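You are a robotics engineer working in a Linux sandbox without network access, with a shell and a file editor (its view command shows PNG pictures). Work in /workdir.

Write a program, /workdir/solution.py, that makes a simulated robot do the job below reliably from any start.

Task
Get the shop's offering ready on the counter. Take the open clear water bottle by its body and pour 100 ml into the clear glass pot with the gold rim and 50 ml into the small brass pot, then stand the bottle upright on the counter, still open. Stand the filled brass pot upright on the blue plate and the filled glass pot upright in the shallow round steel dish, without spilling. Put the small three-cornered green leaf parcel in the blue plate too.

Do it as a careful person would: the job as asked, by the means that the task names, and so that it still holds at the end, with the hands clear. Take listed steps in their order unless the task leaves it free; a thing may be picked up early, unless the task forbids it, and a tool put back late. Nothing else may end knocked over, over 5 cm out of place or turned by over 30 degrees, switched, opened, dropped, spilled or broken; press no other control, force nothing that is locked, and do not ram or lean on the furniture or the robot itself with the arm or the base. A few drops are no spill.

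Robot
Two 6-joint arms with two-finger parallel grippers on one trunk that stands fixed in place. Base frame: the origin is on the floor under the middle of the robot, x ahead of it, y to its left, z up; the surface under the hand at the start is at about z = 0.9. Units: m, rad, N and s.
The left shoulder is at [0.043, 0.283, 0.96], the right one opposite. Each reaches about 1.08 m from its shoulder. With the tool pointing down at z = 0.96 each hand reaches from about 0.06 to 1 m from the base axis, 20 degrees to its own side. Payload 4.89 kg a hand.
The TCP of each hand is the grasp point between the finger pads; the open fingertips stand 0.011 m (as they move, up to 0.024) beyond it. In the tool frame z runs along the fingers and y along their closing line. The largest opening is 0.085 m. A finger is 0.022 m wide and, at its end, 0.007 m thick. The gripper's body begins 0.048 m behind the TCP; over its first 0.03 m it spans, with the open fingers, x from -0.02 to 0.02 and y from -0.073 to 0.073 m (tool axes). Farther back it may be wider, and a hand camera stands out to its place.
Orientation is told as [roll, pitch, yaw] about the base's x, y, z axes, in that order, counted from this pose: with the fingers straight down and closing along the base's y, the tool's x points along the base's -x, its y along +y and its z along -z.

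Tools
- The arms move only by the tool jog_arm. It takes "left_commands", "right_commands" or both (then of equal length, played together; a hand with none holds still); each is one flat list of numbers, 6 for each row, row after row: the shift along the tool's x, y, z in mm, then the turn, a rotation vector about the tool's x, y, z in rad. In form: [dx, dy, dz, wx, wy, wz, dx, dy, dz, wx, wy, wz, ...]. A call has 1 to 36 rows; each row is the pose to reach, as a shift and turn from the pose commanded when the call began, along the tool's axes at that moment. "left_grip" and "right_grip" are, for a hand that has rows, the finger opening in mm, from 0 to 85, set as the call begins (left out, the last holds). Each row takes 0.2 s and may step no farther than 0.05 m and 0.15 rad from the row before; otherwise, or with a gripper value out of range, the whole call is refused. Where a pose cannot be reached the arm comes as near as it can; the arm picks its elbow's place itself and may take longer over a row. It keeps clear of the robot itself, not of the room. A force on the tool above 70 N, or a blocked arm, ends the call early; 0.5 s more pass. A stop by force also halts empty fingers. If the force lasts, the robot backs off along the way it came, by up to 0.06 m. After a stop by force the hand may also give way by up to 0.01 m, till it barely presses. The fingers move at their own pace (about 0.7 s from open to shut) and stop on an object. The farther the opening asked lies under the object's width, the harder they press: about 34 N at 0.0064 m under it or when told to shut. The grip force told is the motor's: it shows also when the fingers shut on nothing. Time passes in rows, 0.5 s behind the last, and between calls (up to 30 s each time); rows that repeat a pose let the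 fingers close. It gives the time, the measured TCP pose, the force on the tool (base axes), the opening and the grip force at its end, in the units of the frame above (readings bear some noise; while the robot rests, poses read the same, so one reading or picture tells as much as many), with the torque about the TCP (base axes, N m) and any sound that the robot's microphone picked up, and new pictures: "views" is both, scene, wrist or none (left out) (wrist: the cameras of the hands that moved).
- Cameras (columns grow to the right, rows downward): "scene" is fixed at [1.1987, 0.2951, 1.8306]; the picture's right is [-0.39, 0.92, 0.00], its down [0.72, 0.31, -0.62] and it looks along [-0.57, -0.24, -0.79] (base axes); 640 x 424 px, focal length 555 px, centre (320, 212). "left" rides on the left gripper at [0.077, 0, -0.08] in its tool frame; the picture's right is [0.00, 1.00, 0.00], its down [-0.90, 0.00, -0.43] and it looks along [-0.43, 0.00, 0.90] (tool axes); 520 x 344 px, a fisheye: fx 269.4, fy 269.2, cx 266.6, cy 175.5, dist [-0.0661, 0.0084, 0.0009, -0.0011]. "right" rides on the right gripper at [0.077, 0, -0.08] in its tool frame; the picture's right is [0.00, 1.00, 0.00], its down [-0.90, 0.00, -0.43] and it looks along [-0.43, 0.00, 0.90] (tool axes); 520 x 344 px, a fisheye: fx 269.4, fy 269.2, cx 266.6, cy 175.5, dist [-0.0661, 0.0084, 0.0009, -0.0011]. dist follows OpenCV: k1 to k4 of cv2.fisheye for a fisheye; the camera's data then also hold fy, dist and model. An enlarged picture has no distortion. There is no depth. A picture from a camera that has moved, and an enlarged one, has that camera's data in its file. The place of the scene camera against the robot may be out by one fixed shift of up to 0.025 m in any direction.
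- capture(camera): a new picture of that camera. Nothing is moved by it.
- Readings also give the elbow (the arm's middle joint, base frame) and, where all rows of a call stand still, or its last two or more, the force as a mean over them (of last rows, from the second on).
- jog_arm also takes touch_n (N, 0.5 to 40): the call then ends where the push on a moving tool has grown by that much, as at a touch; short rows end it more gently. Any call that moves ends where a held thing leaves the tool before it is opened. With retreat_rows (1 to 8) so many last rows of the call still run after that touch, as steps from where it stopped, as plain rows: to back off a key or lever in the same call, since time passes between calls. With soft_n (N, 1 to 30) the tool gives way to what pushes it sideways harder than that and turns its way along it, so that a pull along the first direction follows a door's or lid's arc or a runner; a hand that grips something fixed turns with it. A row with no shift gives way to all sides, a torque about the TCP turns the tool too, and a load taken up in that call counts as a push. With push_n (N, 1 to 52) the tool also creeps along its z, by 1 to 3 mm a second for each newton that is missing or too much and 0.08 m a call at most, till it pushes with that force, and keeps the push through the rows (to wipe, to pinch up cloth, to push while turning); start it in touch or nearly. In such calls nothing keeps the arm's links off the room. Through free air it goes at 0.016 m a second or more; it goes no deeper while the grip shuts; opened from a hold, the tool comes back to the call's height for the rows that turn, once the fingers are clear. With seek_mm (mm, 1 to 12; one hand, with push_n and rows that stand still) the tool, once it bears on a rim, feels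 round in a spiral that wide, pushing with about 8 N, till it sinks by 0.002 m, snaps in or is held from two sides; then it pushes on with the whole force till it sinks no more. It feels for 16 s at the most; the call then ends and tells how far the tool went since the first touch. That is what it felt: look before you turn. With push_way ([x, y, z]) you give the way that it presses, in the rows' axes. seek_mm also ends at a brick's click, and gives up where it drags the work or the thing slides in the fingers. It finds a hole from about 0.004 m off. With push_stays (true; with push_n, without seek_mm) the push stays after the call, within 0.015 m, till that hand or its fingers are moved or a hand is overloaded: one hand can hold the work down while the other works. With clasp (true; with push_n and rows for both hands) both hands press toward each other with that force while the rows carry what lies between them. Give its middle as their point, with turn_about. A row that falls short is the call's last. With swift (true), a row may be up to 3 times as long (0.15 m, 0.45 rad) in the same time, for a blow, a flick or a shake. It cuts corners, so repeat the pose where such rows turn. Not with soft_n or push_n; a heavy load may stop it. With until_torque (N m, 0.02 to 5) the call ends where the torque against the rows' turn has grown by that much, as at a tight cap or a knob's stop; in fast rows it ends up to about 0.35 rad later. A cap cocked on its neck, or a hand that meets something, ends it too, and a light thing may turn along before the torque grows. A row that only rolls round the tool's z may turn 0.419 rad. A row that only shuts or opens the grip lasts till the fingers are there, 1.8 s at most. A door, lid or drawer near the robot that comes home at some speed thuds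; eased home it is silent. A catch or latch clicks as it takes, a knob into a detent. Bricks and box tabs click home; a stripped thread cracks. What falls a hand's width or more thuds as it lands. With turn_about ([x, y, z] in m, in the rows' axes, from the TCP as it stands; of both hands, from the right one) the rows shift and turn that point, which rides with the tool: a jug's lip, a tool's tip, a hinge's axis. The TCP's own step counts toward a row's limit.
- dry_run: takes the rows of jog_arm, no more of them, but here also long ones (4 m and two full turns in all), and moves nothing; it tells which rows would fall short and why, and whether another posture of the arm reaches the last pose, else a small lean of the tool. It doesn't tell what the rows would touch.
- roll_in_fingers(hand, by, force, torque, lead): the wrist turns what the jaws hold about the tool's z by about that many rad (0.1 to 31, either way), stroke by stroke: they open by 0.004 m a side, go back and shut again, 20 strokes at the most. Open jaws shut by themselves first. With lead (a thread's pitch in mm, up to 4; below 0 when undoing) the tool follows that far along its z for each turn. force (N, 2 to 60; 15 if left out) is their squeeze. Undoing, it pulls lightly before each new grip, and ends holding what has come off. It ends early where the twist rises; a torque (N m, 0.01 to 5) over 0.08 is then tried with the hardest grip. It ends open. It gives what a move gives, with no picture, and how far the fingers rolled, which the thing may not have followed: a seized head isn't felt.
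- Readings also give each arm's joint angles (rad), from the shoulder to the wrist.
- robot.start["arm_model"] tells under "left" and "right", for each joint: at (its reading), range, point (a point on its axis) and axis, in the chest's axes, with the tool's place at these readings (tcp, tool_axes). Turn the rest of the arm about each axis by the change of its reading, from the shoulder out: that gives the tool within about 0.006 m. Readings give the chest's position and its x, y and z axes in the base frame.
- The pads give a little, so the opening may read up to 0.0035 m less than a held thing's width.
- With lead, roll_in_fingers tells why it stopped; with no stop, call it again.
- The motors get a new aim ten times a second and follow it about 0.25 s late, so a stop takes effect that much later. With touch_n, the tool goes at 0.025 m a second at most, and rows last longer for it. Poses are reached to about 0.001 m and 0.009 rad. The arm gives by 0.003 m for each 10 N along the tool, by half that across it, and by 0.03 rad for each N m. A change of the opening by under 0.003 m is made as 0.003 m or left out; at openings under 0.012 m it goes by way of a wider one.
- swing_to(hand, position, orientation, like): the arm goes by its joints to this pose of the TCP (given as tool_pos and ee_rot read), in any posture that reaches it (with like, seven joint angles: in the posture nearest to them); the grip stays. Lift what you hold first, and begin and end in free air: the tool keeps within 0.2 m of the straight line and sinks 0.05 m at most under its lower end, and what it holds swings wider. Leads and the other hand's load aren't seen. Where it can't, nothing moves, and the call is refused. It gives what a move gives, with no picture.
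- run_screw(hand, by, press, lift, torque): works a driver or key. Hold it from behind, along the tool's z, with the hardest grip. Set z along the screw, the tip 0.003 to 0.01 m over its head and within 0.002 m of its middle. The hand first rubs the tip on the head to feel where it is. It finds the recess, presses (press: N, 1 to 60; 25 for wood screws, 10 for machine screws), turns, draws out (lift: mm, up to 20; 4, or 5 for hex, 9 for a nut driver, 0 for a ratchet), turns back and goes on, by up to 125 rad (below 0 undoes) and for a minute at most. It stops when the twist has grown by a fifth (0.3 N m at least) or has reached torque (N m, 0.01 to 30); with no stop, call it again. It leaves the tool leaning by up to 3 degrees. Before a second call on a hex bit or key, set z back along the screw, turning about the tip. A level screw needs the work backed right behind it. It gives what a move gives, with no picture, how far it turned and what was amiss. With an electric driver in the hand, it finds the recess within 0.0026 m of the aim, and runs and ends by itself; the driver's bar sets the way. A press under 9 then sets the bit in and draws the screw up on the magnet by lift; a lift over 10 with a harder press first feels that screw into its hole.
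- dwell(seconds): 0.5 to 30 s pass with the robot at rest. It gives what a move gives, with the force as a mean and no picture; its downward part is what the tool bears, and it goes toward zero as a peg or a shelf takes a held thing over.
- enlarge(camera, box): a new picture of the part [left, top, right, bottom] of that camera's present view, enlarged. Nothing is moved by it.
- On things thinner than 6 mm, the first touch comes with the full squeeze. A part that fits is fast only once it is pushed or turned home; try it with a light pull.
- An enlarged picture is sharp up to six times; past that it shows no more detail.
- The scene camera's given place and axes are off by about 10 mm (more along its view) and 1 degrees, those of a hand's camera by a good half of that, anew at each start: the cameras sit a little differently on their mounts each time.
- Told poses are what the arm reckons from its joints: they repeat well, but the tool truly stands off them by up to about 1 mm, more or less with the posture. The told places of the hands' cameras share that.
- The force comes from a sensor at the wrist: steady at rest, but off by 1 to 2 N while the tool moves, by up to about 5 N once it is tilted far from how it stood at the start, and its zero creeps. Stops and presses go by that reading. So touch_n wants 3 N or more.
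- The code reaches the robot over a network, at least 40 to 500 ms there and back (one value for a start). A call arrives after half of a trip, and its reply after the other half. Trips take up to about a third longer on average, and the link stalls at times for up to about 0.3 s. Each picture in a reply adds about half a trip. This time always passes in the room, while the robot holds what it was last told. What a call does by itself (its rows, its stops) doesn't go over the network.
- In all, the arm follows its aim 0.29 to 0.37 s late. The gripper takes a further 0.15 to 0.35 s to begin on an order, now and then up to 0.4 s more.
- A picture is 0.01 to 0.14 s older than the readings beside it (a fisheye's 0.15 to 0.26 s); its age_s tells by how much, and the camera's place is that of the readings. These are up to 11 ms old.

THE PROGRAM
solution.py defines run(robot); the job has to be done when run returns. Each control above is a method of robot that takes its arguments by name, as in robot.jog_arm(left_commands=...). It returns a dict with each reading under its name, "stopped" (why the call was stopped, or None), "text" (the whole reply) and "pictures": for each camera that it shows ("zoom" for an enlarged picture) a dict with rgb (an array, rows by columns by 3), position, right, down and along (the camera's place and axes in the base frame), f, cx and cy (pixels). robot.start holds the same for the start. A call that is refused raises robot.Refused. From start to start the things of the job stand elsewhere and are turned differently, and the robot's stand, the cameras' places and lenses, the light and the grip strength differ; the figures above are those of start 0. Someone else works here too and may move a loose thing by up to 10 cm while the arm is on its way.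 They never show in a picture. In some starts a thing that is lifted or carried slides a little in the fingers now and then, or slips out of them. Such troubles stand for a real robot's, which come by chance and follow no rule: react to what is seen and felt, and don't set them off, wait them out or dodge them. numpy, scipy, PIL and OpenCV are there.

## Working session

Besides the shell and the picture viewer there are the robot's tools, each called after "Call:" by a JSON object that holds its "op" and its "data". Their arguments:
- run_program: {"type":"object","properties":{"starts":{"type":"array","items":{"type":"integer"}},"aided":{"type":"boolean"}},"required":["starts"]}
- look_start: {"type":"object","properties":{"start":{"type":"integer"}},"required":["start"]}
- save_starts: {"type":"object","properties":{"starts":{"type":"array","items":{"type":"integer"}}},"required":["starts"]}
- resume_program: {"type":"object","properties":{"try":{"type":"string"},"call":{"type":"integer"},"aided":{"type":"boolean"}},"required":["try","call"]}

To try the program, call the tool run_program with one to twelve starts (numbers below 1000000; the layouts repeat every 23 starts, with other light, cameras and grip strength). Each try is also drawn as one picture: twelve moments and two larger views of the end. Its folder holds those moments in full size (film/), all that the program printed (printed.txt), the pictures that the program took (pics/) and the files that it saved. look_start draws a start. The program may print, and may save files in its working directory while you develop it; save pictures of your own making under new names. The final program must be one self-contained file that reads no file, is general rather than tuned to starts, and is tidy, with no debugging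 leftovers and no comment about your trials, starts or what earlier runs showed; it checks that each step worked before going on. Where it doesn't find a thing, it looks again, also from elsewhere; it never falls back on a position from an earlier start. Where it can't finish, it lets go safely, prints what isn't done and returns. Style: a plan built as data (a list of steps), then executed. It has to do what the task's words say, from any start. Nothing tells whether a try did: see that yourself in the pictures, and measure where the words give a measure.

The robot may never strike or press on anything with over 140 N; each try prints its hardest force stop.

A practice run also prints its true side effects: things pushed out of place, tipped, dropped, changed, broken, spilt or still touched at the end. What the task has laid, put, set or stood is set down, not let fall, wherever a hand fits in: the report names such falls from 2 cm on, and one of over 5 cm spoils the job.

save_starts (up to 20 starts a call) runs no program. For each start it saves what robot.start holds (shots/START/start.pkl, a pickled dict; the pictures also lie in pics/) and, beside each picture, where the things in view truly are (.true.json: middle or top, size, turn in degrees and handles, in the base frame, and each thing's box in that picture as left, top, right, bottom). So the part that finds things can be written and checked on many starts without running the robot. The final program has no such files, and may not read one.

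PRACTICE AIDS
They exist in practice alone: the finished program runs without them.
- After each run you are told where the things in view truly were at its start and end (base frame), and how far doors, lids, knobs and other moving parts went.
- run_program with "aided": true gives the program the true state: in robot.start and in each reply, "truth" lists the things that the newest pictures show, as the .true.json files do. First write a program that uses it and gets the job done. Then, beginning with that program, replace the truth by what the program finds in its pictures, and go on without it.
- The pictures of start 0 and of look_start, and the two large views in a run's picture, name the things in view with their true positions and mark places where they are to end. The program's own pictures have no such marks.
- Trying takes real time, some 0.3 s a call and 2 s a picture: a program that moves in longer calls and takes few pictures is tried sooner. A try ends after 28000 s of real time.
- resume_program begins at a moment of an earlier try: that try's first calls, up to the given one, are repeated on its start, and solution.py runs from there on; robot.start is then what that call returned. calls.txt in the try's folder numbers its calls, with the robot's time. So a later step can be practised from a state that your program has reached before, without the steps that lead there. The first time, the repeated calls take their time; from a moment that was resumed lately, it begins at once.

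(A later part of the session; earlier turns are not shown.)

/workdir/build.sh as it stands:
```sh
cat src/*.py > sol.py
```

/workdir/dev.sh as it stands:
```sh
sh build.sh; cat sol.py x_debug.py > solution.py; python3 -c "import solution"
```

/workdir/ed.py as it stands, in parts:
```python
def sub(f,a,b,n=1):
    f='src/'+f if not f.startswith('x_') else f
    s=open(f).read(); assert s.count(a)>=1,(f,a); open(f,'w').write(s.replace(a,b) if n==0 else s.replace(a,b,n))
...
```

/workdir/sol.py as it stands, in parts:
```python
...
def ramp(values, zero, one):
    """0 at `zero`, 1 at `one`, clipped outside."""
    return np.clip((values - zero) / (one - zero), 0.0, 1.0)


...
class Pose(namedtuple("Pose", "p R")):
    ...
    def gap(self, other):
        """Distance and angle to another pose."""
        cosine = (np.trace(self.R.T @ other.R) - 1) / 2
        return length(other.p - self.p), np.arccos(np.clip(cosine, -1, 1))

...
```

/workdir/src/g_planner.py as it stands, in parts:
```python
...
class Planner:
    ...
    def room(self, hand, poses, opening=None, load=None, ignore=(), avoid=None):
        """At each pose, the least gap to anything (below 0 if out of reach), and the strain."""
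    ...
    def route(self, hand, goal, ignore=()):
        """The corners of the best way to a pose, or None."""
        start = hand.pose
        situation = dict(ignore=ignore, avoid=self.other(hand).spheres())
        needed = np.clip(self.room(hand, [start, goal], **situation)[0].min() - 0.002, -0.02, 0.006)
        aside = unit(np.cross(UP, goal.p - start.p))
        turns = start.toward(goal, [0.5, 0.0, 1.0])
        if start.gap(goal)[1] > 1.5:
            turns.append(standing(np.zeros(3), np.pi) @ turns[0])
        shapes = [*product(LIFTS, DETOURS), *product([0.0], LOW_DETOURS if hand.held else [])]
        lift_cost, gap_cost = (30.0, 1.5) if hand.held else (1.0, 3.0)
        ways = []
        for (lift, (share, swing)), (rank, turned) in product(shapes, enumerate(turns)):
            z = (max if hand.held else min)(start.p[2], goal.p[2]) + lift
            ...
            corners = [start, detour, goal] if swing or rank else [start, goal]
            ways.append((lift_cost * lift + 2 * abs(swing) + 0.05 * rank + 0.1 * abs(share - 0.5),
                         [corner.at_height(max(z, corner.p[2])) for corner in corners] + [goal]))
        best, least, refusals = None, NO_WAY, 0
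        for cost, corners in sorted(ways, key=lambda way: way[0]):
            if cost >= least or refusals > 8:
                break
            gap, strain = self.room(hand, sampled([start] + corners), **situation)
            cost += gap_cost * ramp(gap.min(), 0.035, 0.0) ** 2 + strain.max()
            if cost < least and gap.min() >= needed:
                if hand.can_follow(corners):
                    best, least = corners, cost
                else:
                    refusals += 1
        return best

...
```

```bash
cd /workdir; cat src/c_vision.py; cat t22.py t47.py ed.py
```

```text
# ---------------------------------------------------------------------------------------------
# Pictures
# ---------------------------------------------------------------------------------------------

WORK_AREA = (0.34, 0.90, -0.78, 0.78)       # x and y limits of the search
GRID = 0.002
Fit = namedtuple("Fit", "pose quality")


class Picture:
    """A picture with its camera; `mounts` holds each camera's correction of its told pose."""

    def __init__(self, camera, data, mounts):
        self.camera, self.data, self.mounts = camera, data, mounts
        self.rgb = np.asarray(data["rgb"], np.float32)
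        axes = np.array([data["right"], data["down"], data["along"]], float).T
        self.told = Pose(np.array(data["position"], float), Rotation.from_matrix(axes).as_matrix())
        self.tints = {}

    @property
    def pose(self):
        return self.told @ self.mounts[self.camera]

    def project(self, points):
        """Pixel indices (column, row) of points in the base frame."""
        data = self.data
        local = self.pose.inverse().apply(points)
        if data.get("model") == "fisheye":
            off = np.maximum(length(local[..., :2]), 1e-9)
            angle = np.minimum(np.arctan2(off, local[..., 2]), 1.4)
            scale = angle * np.polyval([*data["dist"][::-1], 1.0], angle ** 2) / off
        else:
            scale = 1 / np.maximum(local[..., 2], 1e-3)
        focal = np.array([data["f"], data.get("fy", data["f"])])
        return local[..., :2] * scale[..., None] * focal + [data["cx"] - 0.5, data["cy"] - 0.5]

    def shows(self, points, border=2):
        pixels = self.project(points)
        size = np.array(self.rgb.shape[1::-1])
        return np.all((pixels >= border) & (pixels <= size - 1 - border), -1)

    def pixels_per_metre(self, point):
        steps = self.project(point + 1e-3 * np.eye(3)) - self.project(point)
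        return np.linalg.norm(steps, 2) * 1e3

    def tint(self, kind):
        """How well each pixel has the colour of a kind, from 0 to 1."""
        if kind.tint not in self.tints:
            hue, saturation, value = cv2.split(cv2.cvtColor(
                cv2.GaussianBlur(self.rgb, (0, 0), 0.6), cv2.COLOR_RGB2HSV))
            wanted, tolerance, least = kind.tint
            off = np.abs((hue - wanted + 180) % 360 - 180)
            self.tints[kind.tint] = (ramp(off, 1.5 * tolerance, 0.75 * tolerance)
                                     * ramp(saturation, 0.5 * least, 1.25 * least)
                                     * ramp(value, 10, 22)).astype(np.float32)
        return self.tints[kind.tint]

    @cached_property
    def slopes(self):
        smooth = cv2.GaussianBlur(self.rgb, (0, 0), 1.0)
        return [cv2.Sobel(smooth, -1, dx, 1 - dx) / 8 for dx in (1, 0)]

    def edge_share(self, loops, faint):
        """For each loop of points, the share of it along which runs an edge that is not faint."""
        pixels = self.project(loops)
        along = unit(np.roll(pixels, -1, 1) - np.roll(pixels, 1, 1))[..., None]
        right, down = (sample(slope, pixels) for slope in self.slopes)
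        across = length(right * along[:, :, 1] - down * along[:, :, 0])
        beside = length(right * along[:, :, 0] + down * along[:, :, 1])
        plain = across ** 2 / (across ** 2 + 9 * beside ** 2 + faint ** 2)
        return np.mean(plain * self.shows(loops), 1)


def sample(image, pixels):
    pixels = pixels.astype(np.float32)
    return cv2.remap(image, pixels[..., 0], pixels[..., 1], cv2.INTER_LINEAR,
                     borderMode=cv2.BORDER_REPLICATE)


def level_grid(area, z):
    xs, ys = np.arange(area[0], area[1], GRID), np.arange(area[2], area[3], GRID)
    return np.stack(np.broadcast_arrays(xs[:, None], ys[None, :], z), -1)


def ring_mean(image, inner, outer, order=0):
    """Mean over a ring round each grid cell; order 2 keeps the radial part of a direction field."""
    reach = int(outer / GRID) + 1
    x, y = np.mgrid[-reach:reach + 1, -reach:reach + 1] * GRID
    ring = (np.hypot(x, y) >= inner) & (np.hypot(x, y) <= outer)
    kernel = ring * np.exp(-1j * order * np.arctan2(y, x)) / ring.sum()
    mean = cv2.filter2D(np.real(image).astype(np.float32), -1, kernel.real)
    if order:
        mean -= cv2.filter2D(np.imag(image).astype(np.float32), -1, kernel.imag)
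    return mean


def likeness(picture, name, grid):
    """How much each cell of a level grid looks like the middle of a thing's mark."""
    kind = KINDS[name]
    radius = kind.mark[0]
    pixels, shown = picture.project(grid), picture.shows(grid)
    blur = 0.4 * GRID * picture.pixels_per_metre(grid.mean((0, 1)))

    def flat(image):
        return sample(cv2.GaussianBlur(image, (0, 0), blur), pixels)

    if kind.tint is None:
        slope_x, slope_y = np.gradient(np.log(flat(picture.rgb.mean(2)) + 20))
        slope = (slope_x + 1j * slope_y) * shown
        edges = slope ** 2 / (np.abs(slope) ** 2 + 0.04 ** 2)
        plate = flat(picture.tint(KINDS["plate"]))
        return (ring_mean(edges, radius - 0.008, radius + 0.002, 2)
                - ring_mean(plate, radius, radius + 0.02))
    tint = flat(picture.tint(kind)) * shown
    if kind.band:
        half = max(kind.band, 0.002)
        return (ring_mean(tint, radius - half, radius + half) - ring_mean(tint, 0, 0.55 * radius)
                - ring_mean(tint, radius + 2.5 * half, radius + 5 * half))
    inner = 0.65 * radius if name == "plate" else 0.0
    outer = 1.15 * radius if name == "plate" else kind.radius + 0.004
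    return ring_mean(tint, inner, 0.95 * radius) - ring_mean(tint, outer, outer + 0.015)


def candidates(pictures, name, area, foot_z=COUNTER_Z, slack=0.0, count=3):
    """Likely places of a thing, best first; the pictures may disagree by `slack`."""
    kind = KINDS[name]
    grid = level_grid(np.add(area, (kind.radius + 0.02) * np.array([-1, 1, -1, 1])),
                      foot_z + kind.mark[1])
    scores = [np.maximum(likeness(picture, name, grid), 0) for picture in pictures]
    spread = 2 * int(slack / GRID) + 1
    total = np.mean([maximum_filter(score, spread) + 0.2 * score for score in scores], 0)
    total *= np.all((grid[..., :2] >= area[::2]) & (grid[..., :2] <= area[1::2]), -1)
    places = []
    while len(places) < count and total.max() > 0.04:
        best = grid.reshape(-1, 3)[total.argmax()]
        places.append(best - kind.middle)
        total[length(grid - best) < kind.mark[0] + 2 * slack] = 0
    return places


def outline(picture, kind, pose):
    """Points of a thing's outline, in its own frame, and their outward normals in the picture."""
    if kind.band:
        middle = circle(*kind.mark, 60)
        sight = middle - pose.inverse().apply(picture.pose.p)
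        radial = unit(middle * [1, 1, 0])
        across = unit(np.cross(np.cross(UP, radial), sight))
        across *= np.sign(np.sum(across * radial, -1))[:, None]
        outward = np.concatenate([across, -across])
        points = np.concatenate([middle, middle]) + kind.band * outward
        ahead = picture.project(pose.apply(points + 1e-4 * outward))
        return points, unit(ahead - picture.project(pose.apply(points)))
    pixels = picture.project(pose.apply(kind.hull))
    corners = cv2.convexHull(pixels.astype(np.float32), returnPoints=False).ravel()
    points, normals = [], []
    for a, b in zip(corners, np.roll(corners, -1)):
        start, side = kind.hull[a], kind.hull[b] - kind.hull[a]
        along = unit(pixels[b] - pixels[a])
        if kind.round:
            shares = [0.5] if length(side) < 0.2 * kind.radius else []
        else:
            shares = np.arange(0.003, length(side) - 0.002, 0.003) / length(side)
        points += [start + share * side for share in shares]
        normals += [[along[1], -along[0]]] * len(shares)
    return np.reshape(points, (-1, 3)), np.reshape(normals, (-1, 2))


def edge_offsets(picture, kind, pixels, normals, reach):
    """Along each normal: how far off the thing's edge is (pixels), and how plain it is (0 to 1)."""
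    steps = np.arange(-np.ceil(reach) - 4, np.ceil(reach) + 4.1, 0.5)
    lines = pixels[:, None] + steps[None, :, None] * normals[:, None]
    colours = sample(cv2.GaussianBlur(picture.rgb, (0, 0), 0.7), lines)
    contrast = length(gaussian_filter1d(colours, 2, axis=1, order=1))
    if kind.tint is None:
        plain = ramp(contrast, 0, 8)
    else:
        plain = -7.5 * gaussian_filter1d(sample(picture.tint(kind), lines), 3, axis=1, order=1)
    rows = np.arange(len(pixels))
    best = np.argmax(plain * ramp(np.abs(steps), 2.5 * reach, 0) * (np.abs(steps) <= reach), 1)
    weights = contrast ** 4 * (np.abs(steps - steps[best, None]) <= 2) + 1e-9
    return weights @ steps / weights.sum(1), np.clip(plain[rows, best], 0, 1)


def fit_outline(picture, kind, guess, reaches=(8, 4, 2, 1, 1)):
    """Move a thing until its outline lies on the picture's edges; reaches are in millimetres."""
    pose, quality = guess, 0.0
    scale = picture.pixels_per_metre(guess.apply(kind.middle))
    ray = unit(guess.apply(kind.middle) - picture.pose.p)
    aside = unit(np.cross(ray, picture.pose.R @ Y))
    ways = np.array([aside, np.cross(ray, aside), ray])
    free = np.array([True, True, kind.range_error < 0.1, not kind.round])

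    def moved(change):
        full = np.zeros(4)
        full[free] = change
        return Pose(pose.p + full[:3] @ ways, turn(20 * full[3] * UP) @ pose.R)

    for reach in reaches:
        points, normals = outline(picture, kind, pose)
        shown = picture.shows(pose.apply(points))
        if shown.sum() < 12:
            return Fit(pose, 0.0)
        points, normals = points[shown], normals[shown]
        pixels = picture.project(pose.apply(points))
        offsets, plain = edge_offsets(picture, kind, pixels, normals, max(reach * scale / 1e3, 2.5))
        edges = pixels + offsets[:, None] * normals

        def misses(change):
            return np.sum((picture.project(moved(change).apply(points)) - edges) * normals, -1)

        change = least_squares(lambda c: np.r_[misses(c) * plain, c * 30], np.zeros(free.sum()),
                               loss="cauchy", f_scale=max(0.15 * reach * scale / 1e3, 0.7),
                               x_scale=1e-3, max_nfev=15).x
        close = np.abs(misses(change)) < max(0.0007 * scale, 1.2)
        quality = np.sum(close & (plain > 0.3)) / len(shown)
        pose = moved(change)
    return Fit(pose, quality)


def fit_creases(picture, kind, guess, reach):
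    """Shift a thing on its level until its circular edges lie on the picture's."""
    loops = [circle(*crease, 48) for crease in kind.creases]
    for steps in (np.arange(-reach, reach, 0.0012), np.arange(-4, 5) * 0.0003):
        places = guess.p + np.array(list(product(steps, steps, [0.0])))
        shares = np.mean([picture.edge_share(places[:, None] + loop, 3.0) for loop in loops], 0)
        guess = standing(places[shares.argmax()])
    return Fit(guess, shares.max())


def overlap(picture, kind, pose):
    """How well a solid thing covers its colour in the picture, from 0 to 1."""
    tint = picture.tint(kind)
    corners = cv2.convexHull(picture.project(pose.apply(kind.hull)).astype(np.int32))
    mask = cv2.fillConvexPoly(np.zeros_like(tint), corners, 1.0)
    return np.sum(mask * tint) / (np.sum(np.maximum(mask, tint)) + 1)


def fit_parcel(picture, place):
    """Fit the parcel, either face up. On a slope its outline fits badly, and its colour counts."""
    kind, fits = KINDS["parcel"], []
    for side in (kind, replace(kind, hull=PARCEL * [-1, 1, 1])):
        guesses = [standing(place, yaw) @ standing(-side.hull[:3].mean(0))
                   for yaw in np.arange(24) * np.pi / 12]
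        for guess in sorted(guesses, key=lambda guess: -overlap(picture, side, guess))[:3]:
            pose, quality = fit_outline(picture, side, guess)
            cover = overlap(picture, side, pose)
            fits.append((quality + 2 * cover, Fit(pose, max(quality, cover - 0.1))))
    return max(fits, key=lambda fit: fit[0])[1]


def detect(picture, name, near, reach):
    """The best fit of a thing within `reach` of a place in an enlarged picture."""
    kind = KINDS[name]
    if kind.creases:
        return fit_creases(picture, kind, standing(near), reach + 0.012)
    area = (near[0] - reach, near[0] + reach, near[1] - reach, near[1] + reach)
    places = candidates([picture], name, area, near[2], count=2) + [near]
    if name == "parcel":
        return fit_parcel(picture, places[0])
    return max((fit_outline(picture, kind, standing(place)) for place in places),
               key=lambda fit: fit.quality)


def match_ring(picture, guesses):
    """The middle of the bottle's ring and how plain it is, from guesses at the bottle's pose."""
    kind = KINDS["bottle"]
    scale = picture.pixels_per_metre(guesses[0].apply(kind.middle))
    fine, coarse = (cv2.GaussianBlur(picture.tint(kind), (0, 0), blur * scale)
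                    for blur in (0.001, 0.004))

    def best(rings):
        scores = sample(fine - coarse, picture.project(rings)).mean(1)
        return rings[scores.argmax()], scores.max()

    ring, _ = best(np.array([guess.apply(circle(*kind.mark, 32)) for guess in guesses]))
    steps = np.arange(-16, 17) * 0.00025
    shifts = np.array(list(product(steps, steps, [0.0]))) @ picture.pose.R.T
    ring, quality = best(ring + shifts[:, None])
    return ring.mean(0), quality

# kinematic dry run of the whole plan with perfect eyes: python3 t22.py first last [shake]
import sys,json,glob,pickle,time
import sol
from sol import *
N={'water bottle':'bottle','glass pot':'glass pot','brass pot':'brass pot','blue plate':'plate','parts dish':'dish','leaf parcel':'parcel'}
class Fake:
    class Refused(Exception): pass
    def __init__(s,st): s.start=st; s.t=0; s.job=None; s.j5=[]; s.pouring=False; s.lift={}
    def dry_run(s,**k): return {'text':'every row is in reach'}
    def dwell(s,seconds): return {'left_mean force':[0,0,0],'right_mean force':[0,0,0]}
    def jog_arm(s,**k):
        side='left' if 'left_commands' in k else 'right'; h=s.job.hands[side]; rows=np.reshape(k[side+'_commands'],(-1,6))
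        st=np.diff(np.r_[np.zeros((1,6)),rows],axis=0); assert len(rows)<=36 and length(st[:,:3]).max()<50 and length(st[:,3:]).max()<.15,st
        ps=[h.pose@Pose(r[:3]/1e3,turn(r[3:])) for r in rows]; p=ps[-1]; o={'stopped':None}
        j=arm_model(side,[h.pose]+ps)[0]; s.j5.append(np.abs(np.diff(j,axis=0)).max()/.2)
        if 'touch_n' in k and h.held: p=h.pose.shifted(((.904 if h.load.p[2]>.93 else .9)-h.load.p[2])*UP); o['stopped']='touch'
        if h.held and 'touch_n' not in k and not s.pouring: s.lift[h.held]=s.lift.get(h.held,0)+.2*sum((q@h.hold).p[2]>(.93 if h.held!='parcel' else .95) for q in ps)
        s.t+=.2*len(rows)+.5; o.update({'time':s.t,side+'_tool_pos':list(p.p),side+'_ee_rot':list(Rotation.from_matrix(p.R@TOOL_DOWN.T).as_euler('xyz'))})
        if side+'_grip' in k:
            w=k[side+'_grip']/1e3
            if w==0: w=np.mean(GRIPS[min(GRIPS,key=lambda n:length((s.job.places[n].p-p.p)[:2]))].widths)
            o[side+'_grip_width']=w
        return o
def layout(k,shake):
    t=json.load(open(glob.glob(f'shots/{k%23}/pics/*scene.true.json')[0])); t=t['things'] if isinstance(t,dict) else t; P={}
    for x in t:
        if x['name'] in N: P[N[x['name']]]=standing(x['centre'][:2]+[.9],np.radians(x['yaw']) if 'parcel' in x['name'] else 0)
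        if x['name']=='counter top': P['cap']=standing([x['top'][0]-.053,x['top'][1]-.1,.9])
    rng=np.random.default_rng(k); moved=''
    while shake:
        n=rng.choice(list(N.values())); q=P[n].shifted(rng.uniform(.03,.1)*heading(rng.uniform(0,7)))
        if all(length(q.p-P[m].p)>KINDS[n].radius+KINDS[m].radius+.01 for m in P if m!=n) and .5<q.p[0]<.79: P[n]=q; moved=n; break
    return P,moved
def trial(k,shake):
    st=pickle.load(open(f'shots/{k%23}/start.pkl','rb')); r=Fake(st); job=r.job=Job(r); e=job.eyes; P,moved=layout(k,shake is True); job.places.update(P); job.planner.mark_counter(); notes=[]
    V=[np.random.default_rng(k).uniform(400,620)]
    e.look=lambda *a,**k:True; e.confirm=lambda n:True; e.search=lambda *a:[]; e.check_hold=lambda h:0; e.volume=lambda *a:V[0]
    let=job.let_out
    def let_out(hand,stance,pot,rim,dose):
        r.pouring=True; let(hand,stance,pot,rim,dose); r.pouring=False; V[0]-=dose
        if dose>30: notes.append(f'{hand.side[0]}{np.degrees(wrapped(stance.bearing)):.0f},{np.degrees(stance.roll):.0f},{stance.rise*1e3:.0f}')
    job.let_out=let_out; sol.print=lambda *a:str(a[0])[:4] in ('Pour','The ') or notes.append('!'+str(a[0])); t0=time.process_time()
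    if shake=='late':
        rng=np.random.default_rng(k); P=job.places; stock=job.take_stock
        def late(job):
            for _ in range(99):
                n=rng.choice(['brass pot','glass pot','parcel','plate','dish'],p=[.3,.3,.3,.05,.05]); q=P[n].shifted(rng.uniform(.06,.1)*heading(rng.uniform(0,7)))
                if all(length(q.p-P[m].p)>KINDS[n].radius+KINDS[m].radius+.01 for m in P if m!=n) and .45<q.p[0]<job.planner.far_edge-.03: P[n]=q; notes.append(n); break
        PLAN[4]=Step('late',late); gb=job.grasp_bottle
        job.grasp_bottle=lambda h:(notes.append('GB'),gb(h))[1]
    for side,h in job.hands.items(): h.move(rest_pose(side))
    ok=all(carry_out(job,step) for step in PLAN[1:])
    return f'{k:3} {moved:9} {"ok" if ok else "FAIL"} t{r.t:4.0f} cpu{time.process_time()-t0:3.0f} jrate {max(r.j5):.1f} high {[round(float(v),1) for v in r.lift.values()]} '+' '.join(notes)[:330]
if __name__=='__main__':
    from multiprocessing import Pool
    ls=Pool().starmap(trial,[(k,len(sys.argv)>3 and (sys.argv[3]=='s' or sys.argv[3])) for k in range(int(sys.argv[1]),int(sys.argv[2]))],1)
    for l in ls: print(l)
    H=np.array([eval(l[l.index('['):l.index(']')+1]) for l in ls if ' ok ' in l]); print('MEAN high',H.mean(0).round(2),'more than usual',(H>np.median(H,0)+.9).sum(0),len(H))
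from t22 import *
sol_print=print
_m=Hand.follow
def follow(s,poses):
    j=arm_model(s.side,[s.pose]+poses)[0]; r=np.abs(np.diff(j,axis=0)).max(0)/.2
    if r.max()>2: sol_print('FAST',s.side,s.held,r.round(1),s.pose.p.round(2),poses[-1].p.round(2),j[0].round(2),j[-1].round(2))
    _m(s,poses)
Hand.follow=follow
_r=Planner.route
def route(s,hand,goal,ignore=()):
    r=_r(s,hand,goal,ignore)
    if r is None and s.whim==0: sol_print('NOWAY',hand.side,hand.pose.p.round(2),goal.p.round(2),s.room(hand,[hand.pose,goal])[0].round(3),{n:p.p[:2].round(2).tolist() for n,p in s.places.items()})
    return r
Planner.route=route
for k in sys.argv[1:]: print(trial(int(k),'late')[:90])
def sub(f,a,b,n=1):
    f='src/'+f if not f.startswith('x_') else f
    s=open(f).read(); assert s.count(a)>=1,(f,a); open(f,'w').write(s.replace(a,b) if n==0 else s.replace(a,b,n))
def between(f,a,b,new):
    f='src/'+f if not f.startswith('x_') else f
    s=open(f).read(); i=s.index(a); j=s.index(b,i+1) if b else len(s); open(f,'w').write(s[:i]+new+s[j:])
```

```bash
cd /workdir; python3 - <<'E'
from ed import *
sub('g_planner.py','''        needed = np.clip(self.room(hand, [start, goal], **situation)[0].min() - 0.002, -0.02, 0.006)
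''','''        needed = np.clip(self.room(hand, [start, goal], **situation)[0].min() - 0.002, -0.04, 0.006)
''')
sub('g_planner.py','''            cost += gap_cost * ramp(gap.min(), 0.035, 0.0) ** 2 + strain.max()
''','''            cost += (gap_cost * ramp(gap.min(), 0.035, 0.0) ** 2 + strain.max()
                     + np.sum(ramp(gap, 0.0, -0.01)))
''')
E
sh build.sh; python3 t47.py 17 95 117 155; python3 t22.py 0 23 | cut -c1-150
```

```text
 17           ok t 237 cpu  5 jrate 1.4 high [0.0, 2.6, 1.8, 0.0] GB r0,90,0 r30,90,0 glas
 95           ok t 241 cpu  5 jrate 1.4 high [0.0, 2.4, 1.8, 0.0] GB r-15,90,0 r30,90,0 gl
117           ok t 237 cpu  5 jrate 1.7 high [0.0, 2.4, 1.8, 0.0] GB r-15,90,0 r15,90,0 gl
155           ok t 240 cpu  5 jrate 1.4 high [0.0, 2.6, 1.8, 0.0] GB r0,90,0 r30,90,0 glas
  0           ok t 234 cpu  5 jrate 1.3 high [0.0, 2.6, 1.8, 0.0] r-15,90,0 r15,90,0
  1           ok t 236 cpu  5 jrate 1.4 high [0.0, 2.6, 1.8, 0.0] r0,90,0 r30,90,0
  2           ok t 237 cpu  5 jrate 1.7 high [0.0, 2.4, 1.8, 0.0] r-15,90,0 r15,90,0
  3           ok t 240 cpu  5 jrate 1.4 high [0.0, 2.4, 1.8, 0.0] r-15,90,0 r30,90,0
  4           ok t 232 cpu  5 jrate 1.5 high [0.0, 2.6, 1.8, 0.0] r-15,90,0 r30,90,0
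  5           ok t 231 cpu  5 jrate 1.5 high [6.6, 2.6, 1.8, 0.0] l-15,-90,0 l-15,-90,0
  6           ok t 232 cpu  5 jrate 1.5 high [0.0, 2.6, 1.8, 0.0] r-15,90,0 r45,90,0
  7           ok t 230 cpu  6 jrate 1.3 high [0.0, 2.6, 1.8, 0.0] l-45,-90,0 l0,-90,0
  8           ok t 227 cpu  5 jrate 1.5 high [0.0, 2.6, 2.0, 0.0] r0,90,0 r45,90,0
  9           ok t 238 cpu  6 jrate 1.2 high [0.0, 2.6, 1.8, 0.0] r15,90,0 r15,90,0
 10           ok t 240 cpu  5 jrate 1.4 high [0.0, 2.6, 1.8, 0.0] r0,90,0 r15,90,0
 11           ok t 232 cpu  5 jrate 1.5 high [0.0, 2.6, 1.8, 0.0] r-15,90,0 r30,90,0
 12           ok t 234 cpu  6 jrate 1.3 high [0.0, 2.6, 1.8, 0.0] l-45,-90,0 l-15,-90,0
 13           ok t 238 cpu  5 jrate 1.5 high [0.0, 2.6, 1.8, 0.0] r0,90,0 r30,90,0
 14           ok t 232 cpu  4 jrate 1.5 high [0.0, 2.6, 1.8, 0.0] r-15,90,0 r30,90,0
 15           ok t 237 cpu  5 jrate 1.3 high [4.8, 2.6, 1.8, 0.0] l-45,-90,0 l0,-90,0
 16           ok t 233 cpu  5 jrate 1.6 high [0.0, 2.6, 1.8, 0.0] r-15,90,0 r30,90,0
 17           ok t 235 cpu  5 jrate 1.4 high [0.0, 2.6, 1.8, 0.0] r0,90,0 r30,90,0
 18           ok t 234 cpu  5 jrate 1.2 high [4.0, 2.6, 1.8, 0.0] l-30,-82,0 l-30,-90,0
 19           ok t 234 cpu  5 jrate 1.5 high [0.0, 2.6, 1.8, 0.0] l-15,-90,0 l-15,-90,0
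 20           ok t 228 cpu  5 jrate 1.3 high [0.0, 2.6, 1.8, 0.0] l-15,-90,0 l0,-90,18
 21           ok t 229 cpu  5 jrate 1.2 high [0.0, 2.6, 1.8, 0.0] r15,90,0 r15,90,0
 22           ok t 232 cpu  4 jrate 1.4 high [0.0, 2.6, 1.8, 0.0] r0,90,0 r15,90,0
MEAN high [0.67 2.58 1.81 0.  ] more than usual [3 0 0 0] 23
```

```bash
cd /workdir; sh dev.sh; rm -rf src_021; cp -r src src_021; df -h . | tail -1
```

```text
/dev/vda        252G  8.2G   73G  11% /
```

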